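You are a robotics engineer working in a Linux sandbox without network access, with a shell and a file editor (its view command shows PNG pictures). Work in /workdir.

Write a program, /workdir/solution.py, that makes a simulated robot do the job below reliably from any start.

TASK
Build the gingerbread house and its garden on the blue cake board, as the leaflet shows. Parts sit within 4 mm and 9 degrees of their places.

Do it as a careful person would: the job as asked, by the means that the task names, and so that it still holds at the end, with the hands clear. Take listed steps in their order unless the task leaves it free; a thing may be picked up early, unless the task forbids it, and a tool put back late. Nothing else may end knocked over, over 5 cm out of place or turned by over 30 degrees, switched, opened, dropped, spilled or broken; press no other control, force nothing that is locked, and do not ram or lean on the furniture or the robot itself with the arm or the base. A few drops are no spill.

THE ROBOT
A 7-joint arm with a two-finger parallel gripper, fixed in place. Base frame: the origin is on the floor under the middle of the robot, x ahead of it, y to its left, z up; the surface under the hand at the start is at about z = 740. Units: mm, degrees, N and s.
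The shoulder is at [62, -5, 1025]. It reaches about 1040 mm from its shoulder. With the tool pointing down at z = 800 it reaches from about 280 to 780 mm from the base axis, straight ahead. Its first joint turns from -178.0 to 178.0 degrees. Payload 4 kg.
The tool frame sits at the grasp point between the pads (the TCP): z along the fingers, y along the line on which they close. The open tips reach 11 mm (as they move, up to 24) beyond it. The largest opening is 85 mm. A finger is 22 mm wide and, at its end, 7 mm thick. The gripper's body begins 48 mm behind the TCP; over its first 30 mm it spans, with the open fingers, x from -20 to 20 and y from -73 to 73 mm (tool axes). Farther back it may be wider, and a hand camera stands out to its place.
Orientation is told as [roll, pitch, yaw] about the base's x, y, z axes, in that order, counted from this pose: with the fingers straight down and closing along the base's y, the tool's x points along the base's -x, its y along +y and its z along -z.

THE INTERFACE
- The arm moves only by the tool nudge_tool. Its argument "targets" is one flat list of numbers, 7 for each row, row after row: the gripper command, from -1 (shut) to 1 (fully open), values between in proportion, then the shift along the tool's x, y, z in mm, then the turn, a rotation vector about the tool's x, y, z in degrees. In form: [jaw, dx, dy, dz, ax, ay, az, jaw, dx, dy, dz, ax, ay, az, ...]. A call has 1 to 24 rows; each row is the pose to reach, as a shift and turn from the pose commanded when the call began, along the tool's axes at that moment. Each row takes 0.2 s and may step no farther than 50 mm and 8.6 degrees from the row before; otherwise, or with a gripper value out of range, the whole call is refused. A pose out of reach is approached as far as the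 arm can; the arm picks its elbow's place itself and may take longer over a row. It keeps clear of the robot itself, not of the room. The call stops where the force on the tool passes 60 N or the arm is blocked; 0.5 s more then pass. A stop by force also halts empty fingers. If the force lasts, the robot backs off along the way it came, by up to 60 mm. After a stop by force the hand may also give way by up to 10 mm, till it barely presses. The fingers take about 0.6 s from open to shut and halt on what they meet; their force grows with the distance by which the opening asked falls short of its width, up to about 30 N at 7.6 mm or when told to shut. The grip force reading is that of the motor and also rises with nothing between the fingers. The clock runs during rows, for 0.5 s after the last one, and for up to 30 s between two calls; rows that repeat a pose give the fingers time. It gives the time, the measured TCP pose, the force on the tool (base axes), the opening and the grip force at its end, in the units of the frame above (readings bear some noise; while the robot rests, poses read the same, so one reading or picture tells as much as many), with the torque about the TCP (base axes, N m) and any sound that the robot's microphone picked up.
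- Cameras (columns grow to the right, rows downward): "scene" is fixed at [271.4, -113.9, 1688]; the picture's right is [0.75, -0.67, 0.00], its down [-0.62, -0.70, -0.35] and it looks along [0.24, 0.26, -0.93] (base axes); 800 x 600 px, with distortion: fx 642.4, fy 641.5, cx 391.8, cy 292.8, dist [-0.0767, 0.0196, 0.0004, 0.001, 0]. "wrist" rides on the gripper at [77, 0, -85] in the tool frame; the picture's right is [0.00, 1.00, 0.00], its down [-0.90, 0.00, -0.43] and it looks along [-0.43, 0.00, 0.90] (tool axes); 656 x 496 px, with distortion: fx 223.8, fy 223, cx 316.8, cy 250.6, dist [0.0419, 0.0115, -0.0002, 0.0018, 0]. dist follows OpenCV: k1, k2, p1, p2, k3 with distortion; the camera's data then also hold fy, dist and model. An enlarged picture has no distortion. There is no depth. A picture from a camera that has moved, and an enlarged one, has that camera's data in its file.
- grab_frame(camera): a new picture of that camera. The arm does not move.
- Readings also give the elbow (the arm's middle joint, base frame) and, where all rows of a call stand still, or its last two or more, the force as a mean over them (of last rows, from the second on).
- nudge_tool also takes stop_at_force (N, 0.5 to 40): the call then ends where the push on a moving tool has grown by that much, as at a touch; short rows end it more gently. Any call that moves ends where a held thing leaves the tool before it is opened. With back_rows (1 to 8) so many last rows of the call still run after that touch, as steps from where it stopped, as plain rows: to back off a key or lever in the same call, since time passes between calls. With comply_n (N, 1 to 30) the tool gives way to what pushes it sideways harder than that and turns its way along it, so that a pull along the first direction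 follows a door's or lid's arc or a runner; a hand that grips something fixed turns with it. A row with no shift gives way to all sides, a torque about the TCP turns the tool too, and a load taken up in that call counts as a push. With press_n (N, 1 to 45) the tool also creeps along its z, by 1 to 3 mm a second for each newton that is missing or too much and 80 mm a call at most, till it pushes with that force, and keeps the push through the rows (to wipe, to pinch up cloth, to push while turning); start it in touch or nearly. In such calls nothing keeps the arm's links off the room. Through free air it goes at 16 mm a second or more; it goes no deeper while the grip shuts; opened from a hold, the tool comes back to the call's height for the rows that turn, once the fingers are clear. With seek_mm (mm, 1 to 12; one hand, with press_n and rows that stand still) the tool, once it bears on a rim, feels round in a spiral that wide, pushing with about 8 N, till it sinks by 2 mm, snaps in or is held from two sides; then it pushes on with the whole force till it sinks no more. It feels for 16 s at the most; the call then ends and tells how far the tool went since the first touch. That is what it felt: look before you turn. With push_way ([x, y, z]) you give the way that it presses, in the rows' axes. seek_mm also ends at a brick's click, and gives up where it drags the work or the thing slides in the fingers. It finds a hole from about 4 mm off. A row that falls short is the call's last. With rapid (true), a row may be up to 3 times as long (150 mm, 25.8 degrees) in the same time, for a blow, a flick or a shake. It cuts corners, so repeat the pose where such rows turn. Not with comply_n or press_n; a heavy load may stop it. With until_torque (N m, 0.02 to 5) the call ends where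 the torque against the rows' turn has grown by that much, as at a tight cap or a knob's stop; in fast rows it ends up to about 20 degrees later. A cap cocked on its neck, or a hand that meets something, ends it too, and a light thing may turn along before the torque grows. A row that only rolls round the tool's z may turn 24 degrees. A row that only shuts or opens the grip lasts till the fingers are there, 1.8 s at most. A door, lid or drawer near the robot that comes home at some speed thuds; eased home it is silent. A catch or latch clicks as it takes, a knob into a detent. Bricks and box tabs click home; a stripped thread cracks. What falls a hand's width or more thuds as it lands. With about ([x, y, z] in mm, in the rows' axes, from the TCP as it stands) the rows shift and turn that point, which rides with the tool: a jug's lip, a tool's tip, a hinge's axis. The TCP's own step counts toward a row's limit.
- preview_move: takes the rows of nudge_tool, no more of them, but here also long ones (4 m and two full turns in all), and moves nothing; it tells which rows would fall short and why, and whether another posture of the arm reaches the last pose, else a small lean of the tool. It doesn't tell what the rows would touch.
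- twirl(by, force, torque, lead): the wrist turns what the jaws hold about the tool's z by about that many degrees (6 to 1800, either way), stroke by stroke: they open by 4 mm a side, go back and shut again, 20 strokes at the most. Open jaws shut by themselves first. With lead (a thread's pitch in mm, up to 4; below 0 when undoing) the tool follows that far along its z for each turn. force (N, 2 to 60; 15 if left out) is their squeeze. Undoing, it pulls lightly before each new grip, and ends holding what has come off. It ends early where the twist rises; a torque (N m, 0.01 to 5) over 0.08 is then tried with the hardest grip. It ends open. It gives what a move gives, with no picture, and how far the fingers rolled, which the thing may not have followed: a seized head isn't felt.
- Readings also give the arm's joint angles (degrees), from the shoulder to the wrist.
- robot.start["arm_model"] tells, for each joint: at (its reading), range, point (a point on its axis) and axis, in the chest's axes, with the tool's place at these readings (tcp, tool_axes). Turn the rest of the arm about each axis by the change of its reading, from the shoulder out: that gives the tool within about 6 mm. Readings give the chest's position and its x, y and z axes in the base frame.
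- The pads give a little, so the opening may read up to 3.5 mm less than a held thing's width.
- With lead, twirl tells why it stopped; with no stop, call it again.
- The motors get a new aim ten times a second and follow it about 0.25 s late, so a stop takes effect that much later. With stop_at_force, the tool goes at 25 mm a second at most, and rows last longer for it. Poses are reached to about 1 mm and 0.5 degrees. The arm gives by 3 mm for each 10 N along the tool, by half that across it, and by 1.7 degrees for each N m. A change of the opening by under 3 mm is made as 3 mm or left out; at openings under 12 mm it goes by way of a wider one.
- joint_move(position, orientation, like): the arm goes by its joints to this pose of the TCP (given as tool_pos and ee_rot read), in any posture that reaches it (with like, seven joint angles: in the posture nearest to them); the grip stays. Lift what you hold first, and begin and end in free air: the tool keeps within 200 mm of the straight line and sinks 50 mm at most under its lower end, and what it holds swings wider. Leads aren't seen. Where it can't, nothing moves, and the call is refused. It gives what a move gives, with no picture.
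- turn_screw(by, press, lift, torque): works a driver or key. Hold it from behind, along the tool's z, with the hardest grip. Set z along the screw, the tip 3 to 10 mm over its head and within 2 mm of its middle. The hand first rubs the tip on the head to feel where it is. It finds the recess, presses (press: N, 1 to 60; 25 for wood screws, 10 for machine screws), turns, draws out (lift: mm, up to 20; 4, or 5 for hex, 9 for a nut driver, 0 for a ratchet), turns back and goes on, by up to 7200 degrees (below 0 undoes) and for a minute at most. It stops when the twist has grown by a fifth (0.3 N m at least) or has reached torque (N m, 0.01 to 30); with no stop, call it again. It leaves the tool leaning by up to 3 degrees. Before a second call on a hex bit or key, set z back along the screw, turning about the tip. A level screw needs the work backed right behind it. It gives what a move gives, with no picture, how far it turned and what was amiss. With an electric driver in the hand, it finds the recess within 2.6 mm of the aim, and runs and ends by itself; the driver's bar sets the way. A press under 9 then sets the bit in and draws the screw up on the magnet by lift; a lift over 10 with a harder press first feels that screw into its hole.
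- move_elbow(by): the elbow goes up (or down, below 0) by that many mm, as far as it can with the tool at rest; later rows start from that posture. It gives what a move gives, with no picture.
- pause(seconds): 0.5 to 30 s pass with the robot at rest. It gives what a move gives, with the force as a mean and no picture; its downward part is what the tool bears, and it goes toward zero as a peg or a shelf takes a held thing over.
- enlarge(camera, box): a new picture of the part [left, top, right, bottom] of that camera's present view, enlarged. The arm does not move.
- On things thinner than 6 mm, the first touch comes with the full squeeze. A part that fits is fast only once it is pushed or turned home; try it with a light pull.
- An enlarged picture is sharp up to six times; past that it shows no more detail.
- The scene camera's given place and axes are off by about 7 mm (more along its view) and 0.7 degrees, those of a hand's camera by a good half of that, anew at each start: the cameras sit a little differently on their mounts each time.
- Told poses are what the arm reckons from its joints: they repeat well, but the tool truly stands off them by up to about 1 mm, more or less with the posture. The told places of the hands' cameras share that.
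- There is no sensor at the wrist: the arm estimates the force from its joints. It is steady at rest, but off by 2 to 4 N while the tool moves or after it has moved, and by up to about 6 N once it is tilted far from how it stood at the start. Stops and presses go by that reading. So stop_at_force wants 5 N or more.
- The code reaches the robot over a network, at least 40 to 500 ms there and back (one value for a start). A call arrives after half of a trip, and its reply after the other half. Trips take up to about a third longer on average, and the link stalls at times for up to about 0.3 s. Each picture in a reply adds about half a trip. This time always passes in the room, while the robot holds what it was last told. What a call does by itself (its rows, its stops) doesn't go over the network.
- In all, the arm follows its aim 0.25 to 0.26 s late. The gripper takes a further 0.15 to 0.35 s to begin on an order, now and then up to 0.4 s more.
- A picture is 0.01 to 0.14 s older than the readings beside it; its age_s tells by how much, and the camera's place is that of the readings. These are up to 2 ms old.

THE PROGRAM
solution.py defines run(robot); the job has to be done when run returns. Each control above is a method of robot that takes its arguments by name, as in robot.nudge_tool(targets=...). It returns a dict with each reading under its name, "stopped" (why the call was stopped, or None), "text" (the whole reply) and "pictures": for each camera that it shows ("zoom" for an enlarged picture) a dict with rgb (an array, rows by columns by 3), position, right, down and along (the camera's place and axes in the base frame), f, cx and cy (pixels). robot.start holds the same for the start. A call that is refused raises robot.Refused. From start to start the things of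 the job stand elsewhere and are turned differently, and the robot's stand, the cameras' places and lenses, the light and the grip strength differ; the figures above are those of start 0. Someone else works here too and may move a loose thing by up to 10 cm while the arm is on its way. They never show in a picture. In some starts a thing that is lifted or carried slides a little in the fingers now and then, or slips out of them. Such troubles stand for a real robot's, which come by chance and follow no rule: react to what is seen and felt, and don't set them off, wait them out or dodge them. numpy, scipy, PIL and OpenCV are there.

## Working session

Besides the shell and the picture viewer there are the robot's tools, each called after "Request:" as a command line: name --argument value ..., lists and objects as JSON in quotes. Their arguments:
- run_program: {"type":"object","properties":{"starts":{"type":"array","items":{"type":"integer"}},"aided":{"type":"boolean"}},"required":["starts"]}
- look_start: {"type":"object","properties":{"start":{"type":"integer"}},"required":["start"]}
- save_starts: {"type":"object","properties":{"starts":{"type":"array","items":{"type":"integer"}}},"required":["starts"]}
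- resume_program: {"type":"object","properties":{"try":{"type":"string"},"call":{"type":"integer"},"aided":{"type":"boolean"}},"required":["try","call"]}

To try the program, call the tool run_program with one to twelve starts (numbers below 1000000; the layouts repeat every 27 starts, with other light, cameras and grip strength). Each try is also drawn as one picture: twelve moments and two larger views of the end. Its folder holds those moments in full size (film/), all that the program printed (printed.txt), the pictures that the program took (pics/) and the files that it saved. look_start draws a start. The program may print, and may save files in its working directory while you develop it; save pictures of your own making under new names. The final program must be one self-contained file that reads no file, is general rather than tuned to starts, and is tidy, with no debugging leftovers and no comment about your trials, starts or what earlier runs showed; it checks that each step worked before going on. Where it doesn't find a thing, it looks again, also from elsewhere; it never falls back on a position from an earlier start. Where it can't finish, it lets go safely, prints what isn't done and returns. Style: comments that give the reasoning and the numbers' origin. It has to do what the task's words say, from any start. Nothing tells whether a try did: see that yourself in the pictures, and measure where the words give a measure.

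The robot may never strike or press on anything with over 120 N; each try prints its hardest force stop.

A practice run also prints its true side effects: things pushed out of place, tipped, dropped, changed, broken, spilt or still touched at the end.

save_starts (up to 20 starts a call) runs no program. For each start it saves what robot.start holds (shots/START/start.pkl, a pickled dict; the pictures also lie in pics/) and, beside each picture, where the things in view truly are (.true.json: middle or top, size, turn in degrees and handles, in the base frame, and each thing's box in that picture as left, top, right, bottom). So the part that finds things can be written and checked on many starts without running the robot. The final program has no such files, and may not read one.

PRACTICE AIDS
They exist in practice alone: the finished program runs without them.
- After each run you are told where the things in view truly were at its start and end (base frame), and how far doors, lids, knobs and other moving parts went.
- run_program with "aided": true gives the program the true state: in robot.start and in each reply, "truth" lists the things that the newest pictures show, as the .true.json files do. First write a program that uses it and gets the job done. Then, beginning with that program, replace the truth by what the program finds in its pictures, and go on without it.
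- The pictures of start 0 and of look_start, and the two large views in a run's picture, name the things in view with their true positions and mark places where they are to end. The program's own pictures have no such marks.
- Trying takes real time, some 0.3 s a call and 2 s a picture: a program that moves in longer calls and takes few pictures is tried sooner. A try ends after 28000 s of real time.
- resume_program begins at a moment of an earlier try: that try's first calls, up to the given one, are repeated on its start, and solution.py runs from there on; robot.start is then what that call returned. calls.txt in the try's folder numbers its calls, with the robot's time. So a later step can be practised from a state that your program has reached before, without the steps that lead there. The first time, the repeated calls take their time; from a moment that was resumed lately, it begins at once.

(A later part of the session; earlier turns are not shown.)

```bash
cd /workdir && cat <<'EOF' | python dev/endcheck.py
1027: B 206 498 754 50; W 136 556 807 -130; D 196 506 807 -130; S 138 498 785 -40; S 195 565 785 -40; R 143 502 847 50; R 190 559 847 50; C 166 531 875 -130; TF 174 410 787 -130; TP 174 410 797 -40; M 282 540 787 -130; LR 235 442 788 0; LY 264 479 788 0; F 234 379 770 -130; F 327 489 770 -130
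1028: B 508 214 754 10; W 491 304 807 -170; D 505 227 807 -170; S 455 259 785 -80; S 542 273 785 -80; R 462 259 847 10; R 535 272 847 10; C 498 266 875 10; TF 426 167 787 -170; TP 426 168 797 -80; M 593 198 787 -170; LR 497 154 788 0; LY 541 161 788 0; F 454 105 770 10; F 596 130 770 10
1029: B 293 503 754 -46; W 358 567 807 -46; D 302 512 807 -46; R 304 566 847 134; R 357 513 847 134; C 330 539 875 134; TF 208 544 787 -45; TP 208 545 797 -136; M 329 423 787 -46; LR 236 477 788 0; LY 268 445 788 0; F 173 486 770 134; F 272 383 770 134
1030: B 587 319 754 -90; W 678 319 807 -90; D 600 319 807 -90; R 639 356 847 90; R 639 281 847 90; C 639 319 875 -90; TF 556 408 787 -90; TP 555 408 797 180; M 556 237 787 -90; LR 528 346 788 0; LY 528 294 788 0; F 490 392 770 -90; F 488 248 770 -90
1031: B 399 557 754 129; W 329 499 807 -51; D 389 549 807 -51; S 387 491 785 -141; S 331 559 785 -141; R 383 495 847 129; R 336 553 847 129; C 359 524 875 -51; TF 480 509 787 -51; TP 479 509 797 -141; M 372 639 787 -51; LR 462 576 788 0; LY 429 613 788 0; F 521 563 770 129; F 430 675 770 -51
1032: B 578 207 754 -88; W 668 211 807 -88; D 591 207 807 -88; R 628 246 847 93; R 632 172 847 93; C 630 209 875 93; TF 542 293 787 -88; TP 542 293 797 -178; M 551 123 787 -88; LR 517 228 788 0; LY 521 180 788 0; F 477 275 770 92; F 483 132 770 92
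EOF
```

```text
1027 worst 1.9 mm 0 deg | W 0.6/0, D 0.4/0, S 0.3/0, S 0.6/0, R 1.2/0, R 1.2/0, C 0.5/0, TF 0.1/0, TP 0.1/0, M 1.6/0, LR 0.3/0, LY 1.9/0, F 1.2/0, F 1.2/0
1028 worst 2.9 mm 0 deg | W 1.3/0, D 0.8/0, S 1.6/0, S 0.3/0, R 0.3/0, R 0.9/0, C 1.3/0, TF 0.9/0, TP 1.2/0, M 1.2/0, LR 2.9/0, LY 0.7/0, F 0.1/0, F 0.1/0
1029 worst 3.3 mm 1 deg | W 0.9/0, D 0.4/0, R 0.4/0, R 1.0/0, C 0.4/0, TF 0.9/1, TP 1.3/0, M 0.6/0, LR 3.3/0, LY 0.4/0, F 0.9/0, F 0.5/0
1030 worst 3.2 mm 0 deg | W 0.0/0, D 0.0/0, R 0.5/0, R 0.5/0, C 0.0/0, TF 1.4/0, TP 1.0/0, M 1.0/0, LR 3.2/0, LY 1.4/0, F 1.4/0, F 1.4/0
1031 worst 3.0 mm 0 deg | W 1.0/0, D 0.2/0, S 1.2/0, S 0.5/0, R 0.8/0, R 1.1/0, C 0.5/0, TF 0.8/0, TP 0.4/0, M 1.4/0, LR 3.0/0, LY 0.8/0, F 0.6/0, F 0.4/0
1032 worst 2.4 mm 1 deg | W 1.3/0, D 0.5/0, R 0.7/1, R 1.0/1, C 0.2/1, TF 1.3/0, TP 1.3/0, M 1.0/0, LR 2.4/0, LY 1.0/0, F 0.8/0, F 0.6/0
```

```bash
cd /workdir && ls runs | tail -12 && ls runs/$(ls runs | tail -1) && ls runs/$(ls runs | tail -1)/* | head -60 && grep -n -i "lolli" solution.py | head -60
```

```text
068_start1008
068_start1025
069_start1005
069_start1008
069_start1014
069_start1021
070_start1027
070_start1028
070_start1029
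070_start1030
070_start1031
070_start1032
calls.txt
film
film.png
pics
printed.txt
solution.py
runs/070_start1032/calls.txt
runs/070_start1032/film.png
runs/070_start1032/printed.txt
runs/070_start1032/solution.py

runs/070_start1032/film:
00_0s.png
01_29s.png
02_52s.png
03_89s.png
04_117s.png
05_150s.png
06_192s.png
07_245s.png
08_304s.png
09_359s.png
10_448s.png
11_552s.png

runs/070_start1032/pics:
000_scene.json
000_scene.png
000_wrist.json
000_wrist.png
006_zoom.json
006_zoom.png
009_zoom.json
009_zoom.png
013_zoom.json
013_zoom.png
016_zoom.json
016_zoom.png
020_zoom.json
020_zoom.png
024_zoom.json
024_zoom.png
028_zoom.json
028_zoom.png
032_zoom.json
032_zoom.png
034_zoom.json
034_zoom.png
037_zoom.json
037_zoom.png
039_zoom.json
039_zoom.png
042_zoom.json
042_zoom.png
047_zoom.json
047_zoom.png
049_zoom.json
049_zoom.png
054_zoom.json
054_zoom.png
057_zoom.json
057_zoom.png
059_zoom.json
059_zoom.png
064_zoom.json
064_zoom.png
6:lollipops, figure, fences. Each is checked just before it is taken, pinched gently, measured in
455:STICK = 57.0       # from the middle of a lollipop's head to the end of its stick
471:def lollipop(colour):
1164:        It is judged by its middle and its foot; a lollipop, which leans by up to 6 degrees in
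1208:def lollipop_grips():
1237:def lollipop_kind(colour):
1240:    return Kind(lollipop(colour), lollipop_grips(), stances, [34, 21], turn=15)
1339:        Part("red lollipop", lollipop_kind("red"), SOCKETS[0] @ head, flat, STICK_RESTS[0] @ head),
1340:        Part("yellow lollipop", lollipop_kind("yellow"), SOCKETS[1] @ head, flat, STICK_RESTS[1] @ head),
1409:        self.trued = False        # a held lollipop's lean has been measured, and it hasn't shifted since
1504:        """A pose of the tool near T and turned like it, from which the held lollipop's
1950:        """Measure the lean of a held lollipop, which may have turned by some degrees as the pads
2272:        """Put a lollipop's stick 8 mm into its socket, and see that it has gone in. One that
```

View /workdir/runs/070_start1029/film.png

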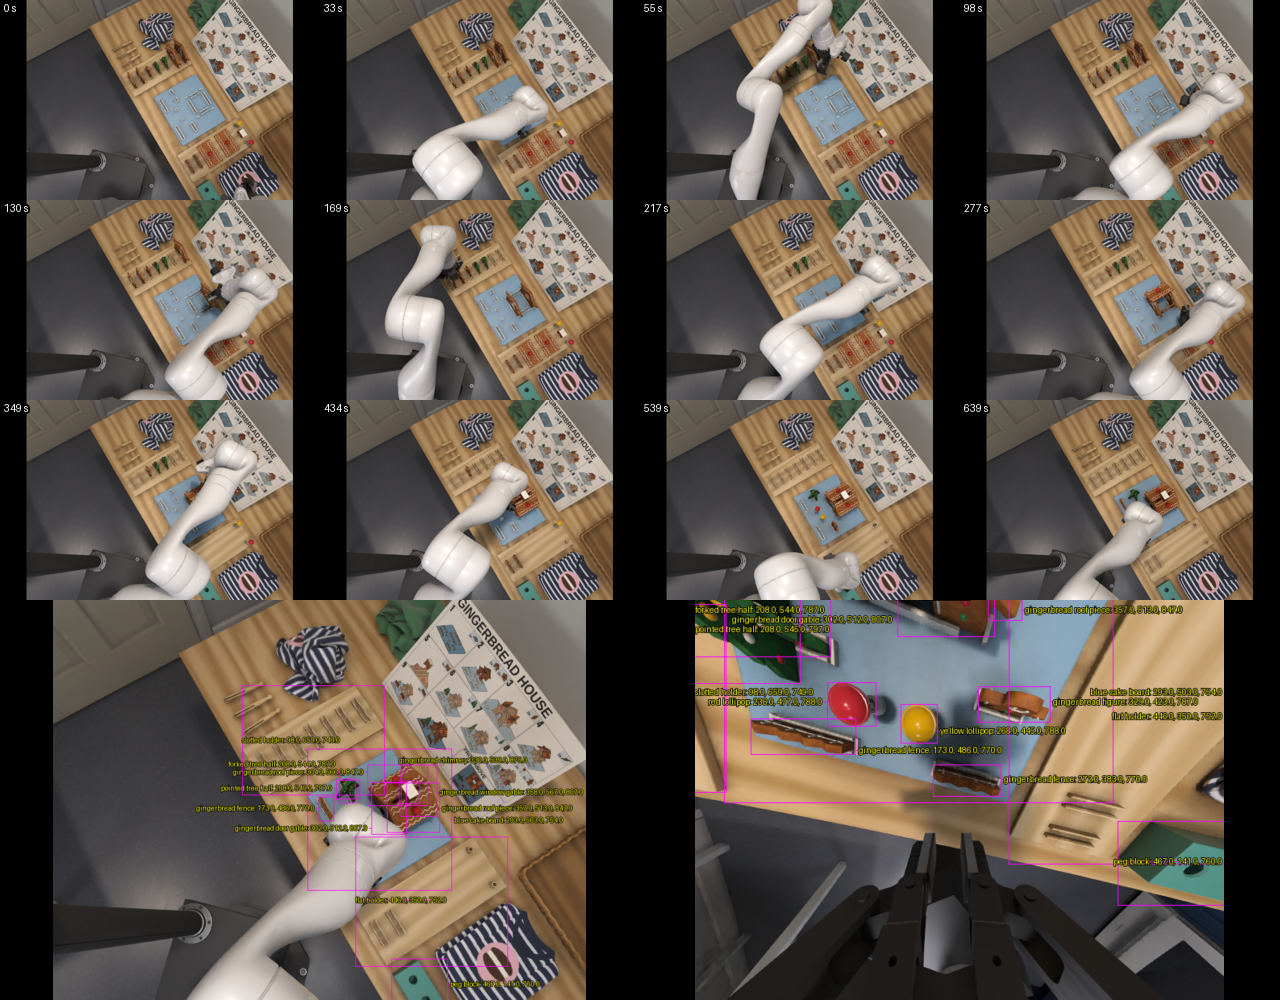

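```bash
cd /workdir && sed -n 450,490p solution.py && sed -n 1150,1245p solution.py && sed -n 1300,1350p solution.py && sed -n 2265,2444p solution.py && cat runs/070_start1029/printed.txt
```

```text
LEAFLET = Solid([Shape([(-3, 0), (195, 0), (140, 272), (130, 272)], 218, None, pose(z=90))])

GABLE = [(50, 0), (50, 48.4), (59.2, 55.0), (66.5, 64.3), (62.8, 66.7), (57.3, 61.2), (0, 106)]
TIERS = [(29, 0), (29, 11.5), (19.6, 28.2), (24.3, 28.2), (14.7, 47.4), (18.8, 47.4)]
PITCH = 38.0       # of the gables' slopes
STICK = 57.0       # from the middle of a lollipop's head to the end of its stick

WINDOW = plate(GABLE)
DOOR = plate(arc((0, 34.2), 13.1, 90, 0, 6) + [(13.1, 0)] + GABLE)
SIDE = plate([(34.5, 0), (34.5, 62)])
FORKED = plate(TIERS + [(9.8, 66), (6.1, 66), (4.15, 62.4), (4.15, 34), (0, 34)], "green")
POINTED = plate([(0, 35.7), (4.15, 35.7), (4.15, 3.6), (6.1, 0)] + TIERS + [(0.3, 86)], "green")
FIGURE = plate([(0, 19), (5.4, 0), (18.9, 0), (18.9, 11), (11, 29), (11, 36)] + arc((20.3, 40.7), 4.7, -90, 90, 6)
               + [(5, 47.5)] + arc((0, 56.8), 11, -50, 90, 8))
FENCE = plate([(32, 0), (32, 26.4), (24, 33.2), (16, 26.4), (8, 33.2), (0, 26.4)])
ROOF = Solid([block(-34.6, 34.6, -54, 54, 0, ROOF_THICK, "ginger"),
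              Shape([(0, 6), (8.9, 6), (8.7, 19), (7.4, 22.5), (4.5, 25.3), (0, 25.3)], None, "red")])
CHIMNEY = Solid([Shape(mirrored([(0, 12.3), (15.9, 0), (15.9, 33.3)]), 10.9, "ginger"),
                 block(-16.2, 16.2, -11.2, 11.2, 33.3, 36.5, "white")])


def lollipop(colour):
    """Its frame is at the middle of the head, with the stick along -z."""
    band = Shape([(0, -2.6), (11, -2.6), (11, 2.6), (0, 2.6)], None, colour)
    stick = Shape([(0, -STICK), (2, -STICK), (2, -9), (0, -9)], None, "white")
    return Solid([Ball(10.1, colour), band, stick])


# ------------------------------------------------------------------ pictures

# Colours as ranges of u = log(red / green) and v = log(green / blue), which
# hardly change with shade. They hold once the camera's cast is taken out.
COLOURS = {
    "ginger": ((0.38, 0.90), (0.33, 3.0)),
    "green": ((-3.0, -0.20), (0.28, 3.0)),
    "blue": ((-0.50, -0.09), (-0.35, 0.0)),
    "white": ((-0.09, 0.13), (-0.10, 0.22)),
    "wood": ((0.10, 0.37), (0.19, 0.75)),
    "red": ((0.85, 3.0), (-0.60, 0.45)),
    "yellow": ((0.05, 0.45), (0.90, 5.0)),
}

    def plain(self, T):
        """The same pose, but for a round part turned about its stick till its y is level."""
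        return T @ pose(z=np.degrees(np.arctan2(T[2, 1], T[2, 0]))) if self.round else T

    def tipped(self, T):
        """A pose, and the four that come of tipping the part by 6 degrees on its foot."""
        foot = pose(self.solid.low[2] * Z)
        lift = self.solid.high * np.sin(np.radians(6)) * (not self.round)
        tips = [pose(lift[0] * Z, y=turn) for turn in (-6, 6)] + [pose(lift[1] * Z, x=turn) for turn in (-6, 6)]
        return [T] + [T @ foot @ tip @ inv(foot) for tip in tips]

    def error(self, T, goal):
        """The distance and the turn from a pose to a goal, whichever way round the part is.
        It is judged by its middle and its foot; a lollipop, which leans by up to 6 degrees in
        its socket, by its stick's lower half."""
        marks = [-0.75 * STICK * Z] if self.round else [self.solid.middle, 0 * Z]
        distance = np.linalg.norm(apply(T, marks) - apply(goal, marks), axis=1).max()
        if self.round:
            return distance, angle(T[:3, 2], goal[:3, 2])
        return distance, min(apart(T, goal @ flip)[1] for flip in self.flips)


def end_grips(point, width, way=-Z):
    """Grips across a plate's width, from a way along the plate or at a slant to it.
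    Lying, it is only 7 mm high: slanted pads take it with their lower corners."""
    ends = (point, X, width, ENDS)
    return (grips(*ends, either_way(0, 12, 24), [7, 5], cost=2.5, way=way)
            + grips(*ends, either_way(35, 45, 55), [3, 2], [-8, 8], cost=2.5, way=way)
            + grips(*ends, either_way(90), [1.8], cost=2.5, way=way))


def askew_grips(width, thick):
    """Grips from the -z side across a plate that lies with one end raised, at its middle or beside
    it. The pads meet two opposite edges; the rounded corner of one (4 mm in radius) takes the low edge.
    More than about 20 degrees askew, the edges would skid on them."""
    held = []
    for skew, beside in itertools.product(either_way(0, 7, 14, 21), either_way(0, 18)):
        closing, _, down = pose(y=skew)[:3, :3].T
        cos, sin = np.abs(closing[::2])
        edge = (0, beside, thick / 2) + down * (width * sin - thick * cos) / 2
        held += grips(edge, closing, width * cos + thick * sin, ENDS, either_way(0, 35, 50), [4, 3, 2], [-7, 7],
                      cost=4 + abs(beside) / 6, way=down)
    return held


def plate_kind(solid, height, bites, across=None, stages=(28, 15)):
    """A plate is held by its faces at this height. Where that can't be done, it is held by
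    its ends: across gives the height and the width there. The last stage clears the rails
    (9.5 mm high) or the parts between which it goes down."""
    held = grips(height * Z, Y, THICK, FACES, either_way(0, 15, 30, 45, 55, 65), bites)
    if across:
        held += end_grips(across[0] * Z, across[1])
    standing, lying = np.eye(4), pose((0, 0, THICK / 2), x=90)
    return Kind(solid, held, [standing, lying], stages, steady=[lying], edgewise=[standing])


@lru_cache(maxsize=None)
def lollipop_grips():
    """The head can be held from any side but the stick's; in a tight spot, with the pads off
    its middle and only 3 mm to spare on each side. The stick serves to fetch it out of a corner."""
    held = [g for axis in level_axes(15) for g in grips(0 * Z, axis, 22, BALL, [0], [8])]
    for lean, around, roll in itertools.product((20, 35, 45, 55, 80, 100, 120), range(0, 360, 30), range(0, 180, 15)):
        _, closing, back = (pose(y=lean, z=around) @ pose(z=roll))[:3, :3].T
        # The pads meet either the band round the head or the ball beside it. More than 18 degrees
        # off the band's plane, its edge may skid on them till the ball takes over, with that much less squeeze.
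        width = 2 * max(10.1, 11 * np.hypot(*closing[:2]) + 2.6 * abs(closing[2]))
        skid = (width - 20.2) * (abs(closing[2]) > np.sin(np.radians(18)))
        head, cost = (0 * Z, closing, width, BALL, [0]), (min(lean, 50) / 60) ** 2 + 3 * skid
        held += grips(*head, [8, 5], cost=cost, way=-back)
        held += grips(*head, [5], [0, -6, 6], cost + 2, -back, spare=6)
    # To be aimed at its socket, the stick's end must not be behind a finger or the head as the
    # camera sees it; it comes out from behind the head at 14 degrees off the stick's line. Nor must
    # the stick be seen side on, which hides its lean toward the camera.
    ends = apply(inv([grip.T for grip in held]), [(x, y, -STICK) for x in (-2, 2) for y in (-2, 2)])
    hidden = fingers(22).hides(ends.reshape(-1, 3), np.array(CAMERA, float), -1).reshape(len(held), -1)
    for grip, share in zip(held, hidden.mean(1)):
        sight = angle(apply(grip.T, CAMERA), Z)
        grip.blind = 8 * share + min(((24 - sight).clip(0) / 4) ** 2, 8) + ((sight - 48).clip(0) / 10) ** 2
    for along, around in itertools.product((25, 35, 45), range(0, 360, 30)):
        back, closing, _ = pose(z=around)[:3, :3].T
        for grip in grips(-along * Z, closing, 4, ROD, either_way(0, 12, 25, 40), [4, 2.5], cost=6, way=-back):
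            grip.blind = np.inf
            held.append(grip)
    return held


def lollipop_kind(colour):
    # Lying, it rests on its head and on the end of its stick.
    stances = [pose((0, 0, 11), y=90 - np.degrees(np.arcsin(9 / STICK)))]
    return Kind(lollipop(colour), lollipop_grips(), stances, [34, 21], turn=15)


def chimney_kind():
    ways = (BLOCK, either_way(0, 20, 35, 45, 55, 70, 90, 110, 125, 135, 160, 180), [8, 5], [0, -5, 5])
    held = grips(23 * Z, Y, 22, *ways) + grips(23 * Z, X, 32, *ways, cost=0.5)
    def under(self, points, margin=0.0):
        """Which points a slab lies under, if it were wider by a margin on all sides."""
        return np.all(np.abs(apply(inv(self.T), points)[:, :2]) < self.solid.high[:2] + margin, 1)


class Part(Thing):
    """goal is its place on the board, and entries are the ways into that place, if it isn't
    straight down. It comes packed at rest on its holder. guides are the parts that it has to
    fit, follows tells along which of the board's axes, and last is where it was before it was missed."""

    def __init__(self, name, kind, goal, holder, rest, entries=()):
        super().__init__(name, kind.solid)
        self.kind, self.goal, self.holder, self.rest, self.entries = kind, goal, holder, rest, entries
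        self.guides, self.follows, self.last = [], None, None


def kit(slotted, flat):
    """The parts in the leaflet's order."""
    window, door = (plate_kind(solid, 89, [12, 9]) for solid in (WINDOW, DOOR))
    side, roof = plate_kind(SIDE, 52, [11, 8], (31, 69), [98, 85]), roof_kind()
    forked = plate_kind(FORKED, 53, [11, 8], (28.2, 48.6))
    # The pads must stay above the forked half's prongs, which reach 66 mm.
    pointed = plate_kind(POINTED, 75, [6.5, 4], (28.2, 48.6), [80, 41])
    figure, fence = plate_kind(FIGURE, 54, [11, 8], (40.7, 50)), plate_kind(FENCE, 22, [8, 6], (19, 64))
    # A roof lies on the slopes with its lower edge 1.2 mm short of the gables' hooks.
    eave = pose((GABLE[5][0], 0, GABLE[5][1]), y=PITCH) @ pose((-34.6 - 1.2, 0, 0))
    # The chimney's notch, 12.3 mm deep, sits 1.5 mm above where the roofs' upper faces would meet.
    ridge = GABLE[6][1] + ROOF_THICK / np.cos(np.radians(PITCH)) + 1.5 - 12.3
    head = pose((0, 0, STICK))
    parts = [
        Part("window gable", window, BACK, slotted, SLOTS[5], corner_first(50)),
        Part("door gable", door, FRONT, slotted, SLOTS[6], corner_first(50)),
        Part("left side piece", side, WALLS[0], slotted, SLOTS[0], SIDELONG),
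        Part("right side piece", side, WALLS[1], slotted, SLOTS[1], SIDELONG),
        Part("left roof", roof, HOUSE @ pose(z=180) @ eave, flat, ROOF_RESTS[0]),
        Part("right roof", roof, HOUSE @ eave, flat, ROOF_RESTS[1]),
        Part("chimney", chimney_kind(), HOUSE @ pose((0, 0, ridge)), flat, pose((135, 0, 0), z=90)),
        Part("forked tree half", forked, TREE, slotted, SLOTS[3], corner_first(29)),
        Part("pointed tree half", pointed, TREE @ pose(z=90), slotted, SLOTS[4]),
        Part("red lollipop", lollipop_kind("red"), SOCKETS[0] @ head, flat, STICK_RESTS[0] @ head),
        Part("yellow lollipop", lollipop_kind("yellow"), SOCKETS[1] @ head, flat, STICK_RESTS[1] @ head),
        Part("figure", figure, FIGURE_SLOT, slotted, SLOTS[2], corner_first(19)),
        Part("left fence", fence, FENCE_SLOTS[0], flat, FENCE_RESTS[0], corner_first(32)),
        Part("right fence", fence, FENCE_SLOTS[1], flat, FENCE_RESTS[1], corner_first(32)),
    ]
    gables, sides, tops, tree = parts[:2], parts[2:4], parts[4:7], parts[7:9]
    for group, guides, follows in ((sides, gables, Y), (tops, gables, X), (tree[1:], tree[:1], X + Y)):
        for part in group:
            part.guides, part.follows = guides, follows
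    return parts

        if move.base is bench.board:
            if not finder.check_board(view, place):
                raise Setback("the board isn't where it was")
            for guide in part.guides:
                finder.confirm(guide, view, (0.7, 0.25, 0.2, 0.25, 0.2, 0.25), 0.8)

    def probe(self, part, move):
        """Put a lollipop's stick 8 mm into its socket, and see that it has gone in. One that
        stands on the rim pushes the head up through the fingers with too little force to be felt."""
        arm, bench = self.arm, self.bench
        if not bench.trued:
            raise Setback("it has shifted in the fingers")
        arm.follow([self.aim(part, move, SOCKET_TOP - 8)], 6, stop_at_force=TOUCH)
        self.check_push()
        if not bench.trued:
            self.jolted = True
            raise Setback("it has missed its socket")

    def look_at_load(self):
        bench = self.bench
        return bench.look(bounds(bench.held.solid, self.arm.T @ bench.in_hand, 15))

    def check_push(self):
        view = self.look_at_load()
        self.finder.check_hold(view, pushed=True)

    def put(self, part, move):
        """Bring the held part down on its place, looking on the way, and see how it stands there."""
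        arm, bench = self.arm, self.bench
        high, low = part.kind.stages
        planting = move.base is bench.board and part.kind.round
        if planting:
            bench.travel(bench.backdrop(self.aim(part, move, high)))
            self.finder.true_stick(self.look_at_load())
        bench.travel(self.aim(part, move, high))
        self.sight(part, move)
        heights = [high - 2, low]
        for _ in range(3):
            arm.follow([self.aim(part, move, h) for h in heights], 10, stop_at_force=TOUCH)
            self.sight(part, move)
            distance, turn = apart(arm.T @ bench.in_hand, shifted(self.target(part, move), low * Z))
            if distance < 2 and turn < 2:
                break
            heights = [low]
        path = [self.aim(part, move, low - 1)]
        if planting:
            arm.follow(path, 6, stop_at_force=TOUCH)
            self.probe(part, move)
            path = []
        elif move.base is bench.board:
            path += list(self.planner.entry(part, self.target(part, move)))
        try:
            arm.follow([*path, self.aim(part, move, 0.3)], 6, stop_at_force=TOUCH)
        except Setback:
            # A touch this near to the seat is only the part arriving there.
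            if apart(arm.T, self.aim(part, move, 0))[0] > 3:
                raise
        part.T = arm.T @ bench.in_hand
        self.let_go()
        self.finder.study(part, [bench.look(bounds(part.solid, part.T, 25))])

    def let_go(self):
        arm, bench = self.arm, self.bench
        arm.jaw(bench.grip.wide)
        bench.held = bench.grip = None
        arm.follow([arm.aim @ STANDOFF], 15)

    def recover(self):
        """After a setback: get the hand clear, and see how things stand."""
        arm, bench = self.arm, self.bench
        if bench.held:
            # The arm stops where a part falls out. If it hasn't, the part was never lifted.
            last = arm.T @ bench.in_hand if arm.stopped else bench.held.T
            if arm.stopped:
                self.jolted = True
                self.check_push()
            arm.send([arm.aim])
            if arm.squeeze < HOLDING:
                bench.held.last, bench.held.T = last, None
                self.let_go()
        elif bench.grip:
            self.let_go()
        self.finder.take_stock()
        self.checked = not bench.held

    def locate(self, part):
        if part.T is None:
            self.finder.seek(part)
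        if part.base is not part.holder:
            self.finder.study(part)

    def carry(self, part, move):
        if not move:
            raise Setback(f"no grip can move the {part.name}")
        # A grip that has been tried is a little less welcome the next time.
        self.planner.failures[part, move.grip] += 1
        if not self.bench.held:
            self.take(part, move.grip)
        self.put(part, move)

    def advance(self, part):
        """Make the next move with a part that isn't known to be in its place."""
        bench, planner = self.bench, self.planner
        if not bench.held:
            self.locate(part)
        blocker = planner.blocker(part)
        if bench.held:
            # Put down, it can be measured well and be taken anew.
            due = part is self.undone()[0] and not (self.jolted or blocker)
            self.carry(part, due and planner.plan(part) or planner.aside(part))
        elif not bench.in_place(part):
            move = None if blocker else planner.plan(part)
            other = blocker or planner.hindrance(part, move.cost)
            if other is None:
                # Where no whole way is in sight, any move may open one.
                self.carry(part, move or planner.aside(part))
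            else:
                self.locate(other)
                if not bench.in_place(other):
                    self.carry(other, planner.aside(other))
        if bench.in_place(part):
            part.base = bench.board

    def undone(self):
        bench = self.bench
        return [p for p in bench.parts if p.base is not bench.board or not bench.in_place(p)]

    def survey(self):
        for attempt in range(3):
            try:
                return self.finder.survey()
            except TROUBLE as trouble:
                if attempt == 2:
                    raise
                print(f"looking again: {trouble}")

    def build(self):
        """Work through the leaflet's steps, always on the first part that isn't in its place.
        The job is done when a last look from above, with the hand clear, finds none."""
        self.survey()
        tries, shaken = collections.Counter(), False
        while self.undone() or not self.checked:
            part = self.bench.held or next(iter(self.undone()), None)
            tries[part] += 1
            if tries[part] > TRIES:
                raise Setback("too many setbacks")
            try:
                if shaken or part is None:
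                    self.recover()
                    shaken = False
                else:
                    self.advance(part)
            except TROUBLE as trouble:
                print(f"{part.name if part else 'last look'}: {trouble}")
                shaken = True

    def give_up(self):
        """Put down what is in the hand, if need be just where it is, and move the hand up."""
        arm, bench = self.arm, self.bench
        if bench.held:
            with contextlib.suppress(*TROUBLE):
                self.carry(bench.held, self.planner.aside(bench.held))
        if bench.held:
            lowest = apply(arm.T, bench.moving_points())[:, 2].min()
            with contextlib.suppress(Setback):
                arm.follow([shifted(arm.aim, (TABLE_TOP - lowest) * Z)], 6, stop_at_force=TOUCH)
        with contextlib.suppress(Setback):
            if bench.grip:
                self.let_go()
            arm.follow([arm.chain.drawn_in(shifted(arm.aim, 80 * Z))])


def run(robot):
    builder = Builder(robot)
    try:
        builder.build()
        print("All parts are in their places.")
    except TROUBLE as trouble:
        builder.give_up()
        print(f"Stopped: {trouble}. Not in place: {', '.join(p.name for p in builder.undone())}.")
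All parts are in their places.
```

Request:
run_program --starts '[1033,1034,1035,1036,1037,1038]'

```text
start 1033: the program ran to its end; ended at 603 s after 273 calls; force stops 0; side effects: none; picture: runs/071_start1033/film.png
truly, at the start (base frame, mm): blue cake board middle [263.0, 485.0, 754.0], turned -143.0 degrees; gingerbread window gable middle [187.0, 736.0, 803.0], turned -45.0 degrees; gingerbread door gable middle [219.0, 768.0, 803.0], turned -45.0 degrees; gingerbread side piece middle [28.0, 577.0, 781.0], turned -45.0 degrees; gingerbread side piece middle [60.0, 609.0, 781.0], turned -45.0 degrees; gingerbread roof piece middle [421.0, 325.0, 762.0], turned 45.0 degrees; gingerbread roof piece middle [486.0, 390.0, 762.0], turned 45.0 degrees; gingerbread chimney middle [542.0, 446.0, 768.0], turned -45.0 degrees; forked tree half middle [124.0, 672.0, 783.0], turned -45.0 degrees; pointed tree half middle [155.0, 704.0, 793.0], turned -45.0 degrees; gingerbread figure middle [92.0, 641.0, 783.0], turned -45.0 degrees; red lollipop middle [574.0, 411.0, 784.0], turned -45.0 degrees; yellow lollipop middle [511.0, 479.0, 784.0], turned -45.0 degrees; gingerbread fence middle [347.0, 251.0, 766.0], turned -45.0 degrees; gingerbread fence middle [377.0, 281.0, 766.0], turned -45.0 degrees; dolly peg middle [-36.0, 672.0, 747.0], turned -40.0 degrees
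truly, at the end (base frame, mm): blue cake board middle [263.0, 485.0, 754.0], turned -143.0 degrees; gingerbread window gable middle [317.0, 412.0, 807.0], turned -144.0 degrees; gingerbread door gable middle [271.0, 475.0, 807.0], turned -143.0 degrees; gingerbread roof piece middle [324.0, 466.0, 847.0], turned 36.0 degrees; gingerbread roof piece middle [263.0, 422.0, 847.0], turned 36.0 degrees; gingerbread chimney middle [294.0, 443.0, 875.0], turned 36.0 degrees; forked tree half middle [314.0, 563.0, 787.0], turned -143.0 degrees; pointed tree half middle [315.0, 563.0, 797.0], turned -53.0 degrees; gingerbread figure middle [179.0, 460.0, 787.0], turned -143.0 degrees; red lollipop middle [247.0, 545.0, 788.0], turned -9.0 degrees; yellow lollipop middle [209.0, 517.0, 788.0], turned -38.0 degrees; gingerbread fence middle [262.0, 607.0, 770.0], turned 37.0 degrees; gingerbread fence middle [147.0, 521.0, 770.0], turned 36.0 degrees; peg block middle [467.0, 142.0, 760.0], turned -45.0 degrees; flat holder middle [446.0, 350.0, 752.0], turned -45.0 degrees
All parts are in their places.

start 1034: the program ran to its end; ended at 714 s after 289 calls; force stops 0; side effects: none; picture: runs/071_start1034/film.png
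truly, at the start (base frame, mm): blue cake board middle [532.0, 266.0, 754.0], turned -92.0 degrees; gingerbread window gable middle [603.0, 488.0, 803.0], turned -90.0 degrees; gingerbread door gable middle [648.0, 488.0, 803.0], turned -90.0 degrees; gingerbread side piece middle [378.0, 488.0, 781.0], turned -90.0 degrees; gingerbread side piece middle [423.0, 488.0, 781.0], turned -90.0 degrees; gingerbread roof piece middle [478.0, 32.0, 762.0], turned 0.0 degrees; gingerbread roof piece middle [570.0, 32.0, 762.0], turned 0.0 degrees; gingerbread chimney middle [648.0, 32.0, 768.0], turned -90.0 degrees; forked tree half middle [513.0, 488.0, 783.0], turned -90.0 degrees; pointed tree half middle [558.0, 488.0, 793.0], turned -90.0 degrees; gingerbread figure middle [468.0, 488.0, 783.0], turned -90.0 degrees; red lollipop middle [647.0, -16.0, 784.0], turned -90.0 degrees; yellow lollipop middle [640.0, 128.0, 747.0], turned -80.0 degrees; gingerbread fence middle [373.0, 32.0, 766.0], turned -90.0 degrees; gingerbread fence middle [415.0, 32.0, 766.0], turned -90.0 degrees; slotted holder middle [513.0, 488.0, 749.0], turned -90.0 degrees
truly, at the end (base frame, mm): blue cake board middle [532.0, 266.0, 754.0], turned -92.0 degrees; gingerbread window gable middle [623.0, 262.0, 807.0], turned -92.0 degrees; gingerbread door gable middle [544.0, 265.0, 807.0], turned -92.0 degrees; gingerbread roof piece middle [585.0, 301.0, 847.0], turned 88.0 degrees; gingerbread roof piece middle [582.0, 226.0, 847.0], turned 88.0 degrees; gingerbread chimney middle [584.0, 264.0, 875.0], turned -92.0 degrees; forked tree half middle [503.0, 355.0, 787.0], turned -92.0 degrees; pointed tree half middle [503.0, 355.0, 797.0], turned 177.0 degrees; gingerbread figure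 middle [498.0, 185.0, 787.0], turned -93.0 degrees; red lollipop middle [475.0, 290.0, 788.0], turned -47.0 degrees; yellow lollipop middle [473.0, 245.0, 788.0], turned -45.0 degrees; gingerbread fence middle [437.0, 342.0, 770.0], turned -92.0 degrees; gingerbread fence middle [431.0, 198.0, 770.0], turned -93.0 degrees; flat holder middle [513.0, 32.0, 752.0], turned -90.0 degrees; slotted holder middle [513.0, 488.0, 749.0], turned -90.0 degrees; peg block middle [380.0, -130.0, 760.0], turned -90.0 degrees
All parts are in their places.

start 1035: the program ran to its end; ended at 633 s after 281 calls; force stops 0; side effects: none; picture: runs/071_start1035/film.png
truly, at the start (base frame, mm): blue cake board middle [319.0, 552.0, 754.0], turned -43.0 degrees; gingerbread window gable middle [171.0, 718.0, 803.0], turned -49.0 degrees; gingerbread door gable middle [205.0, 748.0, 803.0], turned -49.0 degrees; gingerbread side piece middle [2.0, 570.0, 781.0], turned -49.0 degrees; gingerbread side piece middle [36.0, 600.0, 781.0], turned -49.0 degrees; gingerbread roof piece middle [421.0, 325.0, 762.0], turned 45.0 degrees; gingerbread roof piece middle [486.0, 390.0, 762.0], turned 45.0 degrees; gingerbread chimney middle [542.0, 446.0, 768.0], turned -45.0 degrees; forked tree half middle [104.0, 659.0, 783.0], turned -49.0 degrees; pointed tree half middle [137.0, 689.0, 793.0], turned -49.0 degrees; gingerbread figure middle [70.0, 629.0, 783.0], turned -49.0 degrees; red lollipop middle [574.0, 411.0, 784.0], turned -45.0 degrees; yellow lollipop middle [486.0, 483.0, 753.0], turned 5.0 degrees; gingerbread fence middle [347.0, 251.0, 766.0], turned -45.0 degrees; gingerbread fence middle [377.0, 281.0, 766.0], turned -45.0 degrees; slotted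 holder middle [104.0, 659.0, 749.0], turned -49.0 degrees
truly, at the end (base frame, mm): blue cake board middle [319.0, 552.0, 754.0], turned -43.0 degrees; gingerbread window gable middle [382.0, 618.0, 807.0], turned -43.0 degrees; gingerbread door gable middle [329.0, 561.0, 807.0], turned -43.0 degrees; gingerbread side piece middle [322.0, 620.0, 785.0], turned -133.0 degrees; gingerbread roof piece middle [328.0, 615.0, 847.0], turned 137.0 degrees; gingerbread roof piece middle [383.0, 564.0, 847.0], turned 137.0 degrees; gingerbread chimney middle [355.0, 589.0, 875.0], turned 137.0 degrees; forked tree half middle [234.0, 588.0, 787.0], turned -43.0 degrees; pointed tree half middle [234.0, 588.0, 797.0], turned -133.0 degrees; gingerbread figure middle [360.0, 473.0, 787.0], turned -43.0 degrees; red lollipop middle [260.0, 524.0, 788.0], turned -13.0 degrees; yellow lollipop middle [298.0, 494.0, 788.0], turned 12.0 degrees; gingerbread fence middle [200.0, 528.0, 770.0], turned 137.0 degrees; gingerbread fence middle [306.0, 431.0, 770.0], turned 137.0 degrees; slotted holder middle [104.0, 659.0, 749.0], turned -49.0 degrees; dolly peg middle [-36.0, 672.0, 747.0], turned -40.0 degrees
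All parts are in their places.

start 1036: the program ran to its end; ended at 693 s after 296 calls; force stops 0; side effects: none; picture: runs/071_start1036/film.png
truly, at the start (base frame, mm): blue cake board middle [334.0, 502.0, 754.0], turned -44.0 degrees; gingerbread window gable middle [223.0, 701.0, 803.0], turned -45.0 degrees; gingerbread door gable middle [255.0, 733.0, 803.0], turned -45.0 degrees; gingerbread side piece middle [64.0, 542.0, 781.0], turned -45.0 degrees; gingerbread side piece middle [95.0, 573.0, 781.0], turned -45.0 degrees; gingerbread roof piece middle [457.0, 290.0, 762.0], turned 45.0 degrees; gingerbread roof piece middle [522.0, 355.0, 762.0], turned 45.0 degrees; gingerbread chimney middle [595.0, 472.0, 751.0], turned 118.0 degrees; forked tree half middle [159.0, 637.0, 783.0], turned -45.0 degrees; pointed tree half middle [191.0, 669.0, 793.0], turned -45.0 degrees; gingerbread figure middle [127.0, 605.0, 783.0], turned -45.0 degrees; red lollipop middle [610.0, 376.0, 784.0], turned -45.0 degrees; yellow lollipop middle [521.0, 439.0, 755.0], turned 42.0 degrees; gingerbread fence middle [383.0, 216.0, 766.0], turned -45.0 degrees; gingerbread fence middle [412.0, 245.0, 766.0], turned -45.0 degrees; flat holder middle [482.0, 315.0, 752.0], turned -45.0 degrees
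truly, at the end (base frame, mm): blue cake board middle [334.0, 502.0, 754.0], turned -44.0 degrees; gingerbread window gable middle [397.0, 568.0, 807.0], turned -44.0 degrees; gingerbread door gable middle [343.0, 511.0, 807.0], turned -44.0 degrees; gingerbread side piece middle [339.0, 571.0, 785.0], turned -134.0 degrees; gingerbread side piece middle [402.0, 509.0, 785.0], turned -134.0 degrees; gingerbread roof piece middle [343.0, 565.0, 847.0], turned 137.0 degrees; gingerbread roof piece middle [397.0, 514.0, 847.0], turned 137.0 degrees; gingerbread chimney middle [371.0, 540.0, 875.0], turned 137.0 degrees; forked tree half middle [249.0, 541.0, 787.0], turned -44.0 degrees; pointed tree half middle [249.0, 541.0, 797.0], turned -134.0 degrees; gingerbread figure middle [373.0, 423.0, 787.0], turned -44.0 degrees; red lollipop middle [278.0, 479.0, 788.0], turned -14.0 degrees; yellow lollipop middle [308.0, 445.0, 788.0], turned 149.0 degrees; gingerbread fence middle [214.0, 482.0, 770.0], turned 136.0 degrees; gingerbread fence middle [317.0, 382.0, 770.0], turned 136.0 degrees; dolly peg middle [-1.0, 637.0, 747.0], turned -40.0 degrees
All parts are in their places.

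start 1037: the program ran to its end; ended at 491 s after 246 calls; force stops 0; side effects: none; picture: runs/071_start1037/film.png
truly, at the start (base frame, mm): blue cake board middle [529.0, 259.0, 754.0], turned -86.0 degrees; gingerbread window gable middle [531.0, 483.0, 803.0], turned -93.0 degrees; gingerbread door gable middle [576.0, 481.0, 803.0], turned -93.0 degrees; gingerbread side piece middle [306.0, 494.0, 781.0], turned -93.0 degrees; gingerbread side piece middle [351.0, 492.0, 781.0], turned -93.0 degrees; gingerbread roof piece middle [416.0, 38.0, 762.0], turned 0.0 degrees; gingerbread roof piece middle [508.0, 37.0, 762.0], turned 0.0 degrees; gingerbread chimney middle [586.0, 37.0, 768.0], turned -90.0 degrees; forked tree half middle [441.0, 488.0, 783.0], turned -93.0 degrees; pointed tree half middle [486.0, 485.0, 793.0], turned -93.0 degrees; gingerbread figure middle [396.0, 490.0, 783.0], turned -93.0 degrees; red lollipop middle [585.0, -10.0, 784.0], turned -90.0 degrees; yellow lollipop middle [587.0, 82.0, 784.0], turned -90.0 degrees; gingerbread fence middle [311.0, 38.0, 766.0], turned -90.0 degrees; gingerbread fence middle [353.0, 38.0, 766.0], turned -90.0 degrees; flat holder middle [451.0, 38.0, 752.0], turned -90.0 degrees
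truly, at the end (base frame, mm): blue cake board middle [529.0, 259.0, 754.0], turned -86.0 degrees; gingerbread window gable middle [620.0, 264.0, 807.0], turned -87.0 degrees; gingerbread door gable middle [542.0, 259.0, 807.0], turned -86.0 degrees; gingerbread side piece middle [578.0, 305.0, 785.0], turned -177.0 degrees; gingerbread side piece middle [584.0, 218.0, 785.0], turned -176.0 degrees; gingerbread roof piece middle [579.0, 299.0, 847.0], turned 93.0 degrees; gingerbread roof piece middle [584.0, 224.0, 847.0], turned 93.0 degrees; gingerbread chimney middle [581.0, 261.0, 875.0], turned -87.0 degrees; forked tree half middle [491.0, 343.0, 787.0], turned -86.0 degrees; pointed tree half middle [492.0, 343.0, 797.0], turned -177.0 degrees; gingerbread figure middle [504.0, 174.0, 787.0], turned -86.0 degrees; red lollipop middle [470.0, 279.0, 788.0], turned -56.0 degrees; yellow lollipop middle [473.0, 231.0, 788.0], turned -86.0 degrees; gingerbread fence middle [427.0, 325.0, 770.0], turned -86.0 degrees; gingerbread fence middle [435.0, 181.0, 770.0], turned -86.0 degrees; flat holder middle [451.0, 38.0, 752.0], turned -90.0 degrees
All parts are in their places.

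start 1038: the program ran to its end; ended at 666 s after 285 calls; force stops 0; side effects: none; picture: runs/071_start1038/film.png
truly, at the start (base frame, mm): blue cake board middle [421.0, 309.0, 754.0], turned 179.0 degrees; gingerbread window gable middle [583.0, 540.0, 803.0], turned -84.0 degrees; gingerbread door gable middle [627.0, 545.0, 803.0], turned -84.0 degrees; gingerbread side piece middle [359.0, 516.0, 781.0], turned -84.0 degrees; gingerbread side piece middle [404.0, 521.0, 781.0], turned -84.0 degrees; gingerbread roof piece middle [428.0, 82.0, 762.0], turned 0.0 degrees; gingerbread roof piece middle [520.0, 82.0, 762.0], turned 0.0 degrees; gingerbread chimney middle [644.0, 89.0, 763.0], turned -55.0 degrees; forked tree half middle [493.0, 531.0, 783.0], turned -84.0 degrees; pointed tree half middle [538.0, 535.0, 793.0], turned -84.0 degrees; gingerbread figure middle [448.0, 526.0, 783.0], turned -84.0 degrees; red lollipop middle [597.0, 34.0, 784.0], turned -90.0 degrees; yellow lollipop middle [599.0, 127.0, 784.0], turned -90.0 degrees; gingerbread fence middle [323.0, 82.0, 766.0], turned -90.0 degrees; gingerbread fence middle [365.0, 82.0, 766.0], turned -90.0 degrees; flat holder middle [463.0, 82.0, 752.0], turned -90.0 degrees
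truly, at the end (base frame, mm): blue cake board middle [421.0, 309.0, 754.0], turned 179.0 degrees; gingerbread window gable middle [420.0, 218.0, 807.0], turned 179.0 degrees; gingerbread door gable middle [420.0, 297.0, 807.0], turned 179.0 degrees; gingerbread roof piece middle [457.0, 256.0, 847.0], turned 180.0 degrees; gingerbread roof piece middle [383.0, 259.0, 847.0], turned 0.0 degrees; gingerbread chimney middle [420.0, 257.0, 875.0], turned 0.0 degrees; forked tree half middle [509.0, 340.0, 787.0], turned 179.0 degrees; pointed tree half middle [508.0, 340.0, 797.0], turned -91.0 degrees; gingerbread figure middle [339.0, 341.0, 787.0], turned 179.0 degrees; red lollipop middle [444.0, 366.0, 788.0], turned -46.0 degrees; yellow lollipop middle [396.0, 368.0, 788.0], turned -75.0 degrees; gingerbread fence middle [494.0, 407.0, 770.0], turned 179.0 degrees; gingerbread fence middle [350.0, 409.0, 770.0], turned 179.0 degrees; flat holder middle [463.0, 82.0, 752.0], turned -90.0 degrees; peg block middle [330.0, -80.0, 760.0], turned -90.0 degrees; folded t-shirt middle [513.0, -103.0, 771.0], turned -89.0 degrees
right roof: it isn't where it was
All parts are in their places.
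```

```bash
cd /workdir && cat <<'EOF' | python dev/endcheck.py
1033: B 263 485 754 -143; W 317 412 807 -144; D 271 475 807 -143; R 324 466 847 36; R 263 422 847 36; C 294 443 875 36; TF 314 563 787 -143; TP 315 563 797 -53; M 179 460 787 -143; LR 247 545 788 0; LY 209 517 788 0; F 262 607 770 37; F 147 521 770 36
1034: B 532 266 754 -92; W 623 262 807 -92; D 544 265 807 -92; R 585 301 847 88; R 582 226 847 88; C 584 264 875 -92; TF 503 355 787 -92; TP 503 355 797 177; M 498 185 787 -93; LR 475 290 788 0; LY 473 245 788 0; F 437 342 770 -92; F 431 198 770 -93
1035: B 319 552 754 -43; W 382 618 807 -43; D 329 561 807 -43; S 322 620 785 -133; R 328 615 847 137; R 383 564 847 137; C 355 589 875 137; TF 234 588 787 -43; TP 234 588 797 -133; M 360 473 787 -43; LR 260 524 788 0; LY 298 494 788 0; F 200 528 770 137; F 306 431 770 137
1036: B 334 502 754 -44; W 397 568 807 -44; D 343 511 807 -44; S 339 571 785 -134; S 402 509 785 -134; R 343 565 847 137; R 397 514 847 137; C 371 540 875 137; TF 249 541 787 -44; TP 249 541 797 -134; M 373 423 787 -44; LR 278 479 788 0; LY 308 445 788 0; F 214 482 770 136; F 317 382 770 136
1037: B 529 259 754 -86; W 620 264 807 -87; D 542 259 807 -86; S 578 305 785 -177; S 584 218 785 -176; R 579 299 847 93; R 584 224 847 93; C 581 261 875 -87; TF 491 343 787 -86; TP 492 343 797 -177; M 504 174 787 -86; LR 470 279 788 0; LY 473 231 788 0; F 427 325 770 -86; F 435 181 770 -86
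1038: B 421 309 754 179; W 420 218 807 179; D 420 297 807 179; R 457 256 847 180; R 383 259 847 0; C 420 257 875 0; TF 509 340 787 179; TP 508 340 797 -91; M 339 341 787 179; LR 444 366 788 0; LY 396 368 788 0; F 494 407 770 179; F 350 409 770 179
EOF
cat runs/071_start1038/printed.txt; sed -n 1,400p runs/071_start1038/calls.txt | cut -c1-110 | sed -n 95,150p
```

```text
1033 worst 1.7 mm 1 deg | W 0.8/1, D 0.4/0, R 0.2/1, R 1.7/1, C 0.6/1, TF 0.5/0, TP 1.1/0, M 0.6/0, LR 0.8/0, LY 0.1/0, F 0.6/0, F 1.2/1
1034 worst 2.0 mm 1 deg | W 0.8/0, D 1.1/0, R 0.7/0, R 1.0/0, C 0.2/0, TF 0.1/0, TP 0.1/1, M 1.2/1, LR 2.0/0, LY 1.0/0, F 0.8/0, F 0.8/1
1035 worst 2.7 mm 0 deg | W 1.1/0, D 1.2/0, S 0.3/0, R 1.1/0, R 1.2/0, C 1.2/0, TF 1.3/0, TP 1.3/0, M 1.9/0, LR 2.7/0, LY 1.3/0, F 1.5/0, F 1.2/0
1036 worst 3.3 mm 1 deg | W 0.6/0, D 0.4/0, S 1.2/0, S 0.3/0, R 0.5/1, R 0.7/1, C 1.1/1, TF 1.0/0, TP 1.0/0, M 1.0/0, LR 2.6/0, LY 3.3/0, F 0.5/0, F 0.9/0
1037 worst 1.9 mm 1 deg | W 1.4/1, D 0.9/0, S 1.5/1, S 0.7/0, R 1.3/1, R 1.3/1, C 1.6/1, TF 1.6/0, TP 1.9/1, M 1.4/0, LR 0.5/0, LY 0.2/0, F 1.3/0, F 1.4/0
1038 worst 2.1 mm 1 deg | W 0.6/0, D 1.3/0, R 0.7/1, R 1.4/1, C 0.1/1, TF 0.8/0, TP 1.6/0, M 0.8/0, LR 2.1/0, LY 2.1/0, F 1.5/0, F 1.0/0
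right roof: it isn't where it was
All parts are in their places.
95 258.7 s nudge_tool
96 260.0 s nudge_tool
97 264.2 s nudge_tool
98 268.4 s nudge_tool
99 272.3 s nudge_tool
100 274.3 s move_elbow
101 274.5 s enlarge
102 277.4 s nudge_tool
103 277.6 s enlarge
104 280.6 s nudge_tool
105 281.9 s nudge_tool
106 284.0 s nudge_tool
107 284.2 s enlarge
108 287.1 s nudge_tool
109 287.3 s enlarge
110 294.4 s nudge_tool
111 294.6 s enlarge
112 298.6 s nudge_tool
113 298.8 s enlarge
114 301.3 s nudge_tool
115 301.5 s enlarge
116 303.9 s nudge_tool
117 304.2 s enlarge
118 319.5 s nudge_tool
119 319.7 s enlarge
120 324.8 s nudge_tool
121 325.0 s enlarge
122 327.7 s nudge_tool
123 328.0 s enlarge
124 333.8 s nudge_tool
125 334.0 s enlarge
126 336.5 s nudge_tool
127 336.7 s enlarge
128 341.1 s nudge_tool
129 341.2 s enlarge
130 344.4 s nudge_tool
131 345.7 s nudge_tool
132 347.0 s nudge_tool
133 348.3 s nudge_tool
134 351.7 s nudge_tool
135 354.8 s nudge_tool
136 356.3 s move_elbow
137 356.5 s enlarge
138 359.3 s nudge_tool
139 359.5 s enlarge
140 362.3 s nudge_tool
141 363.6 s nudge_tool
142 365.8 s nudge_tool
143 365.9 s enlarge
144 369.9 s nudge_tool
145 370.1 s enlarge
146 376.3 s nudge_tool
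147 376.5 s enlarge
148 379.0 s nudge_tool
149 379.2 s enlarge
150 384.1 s nudge_tool
```

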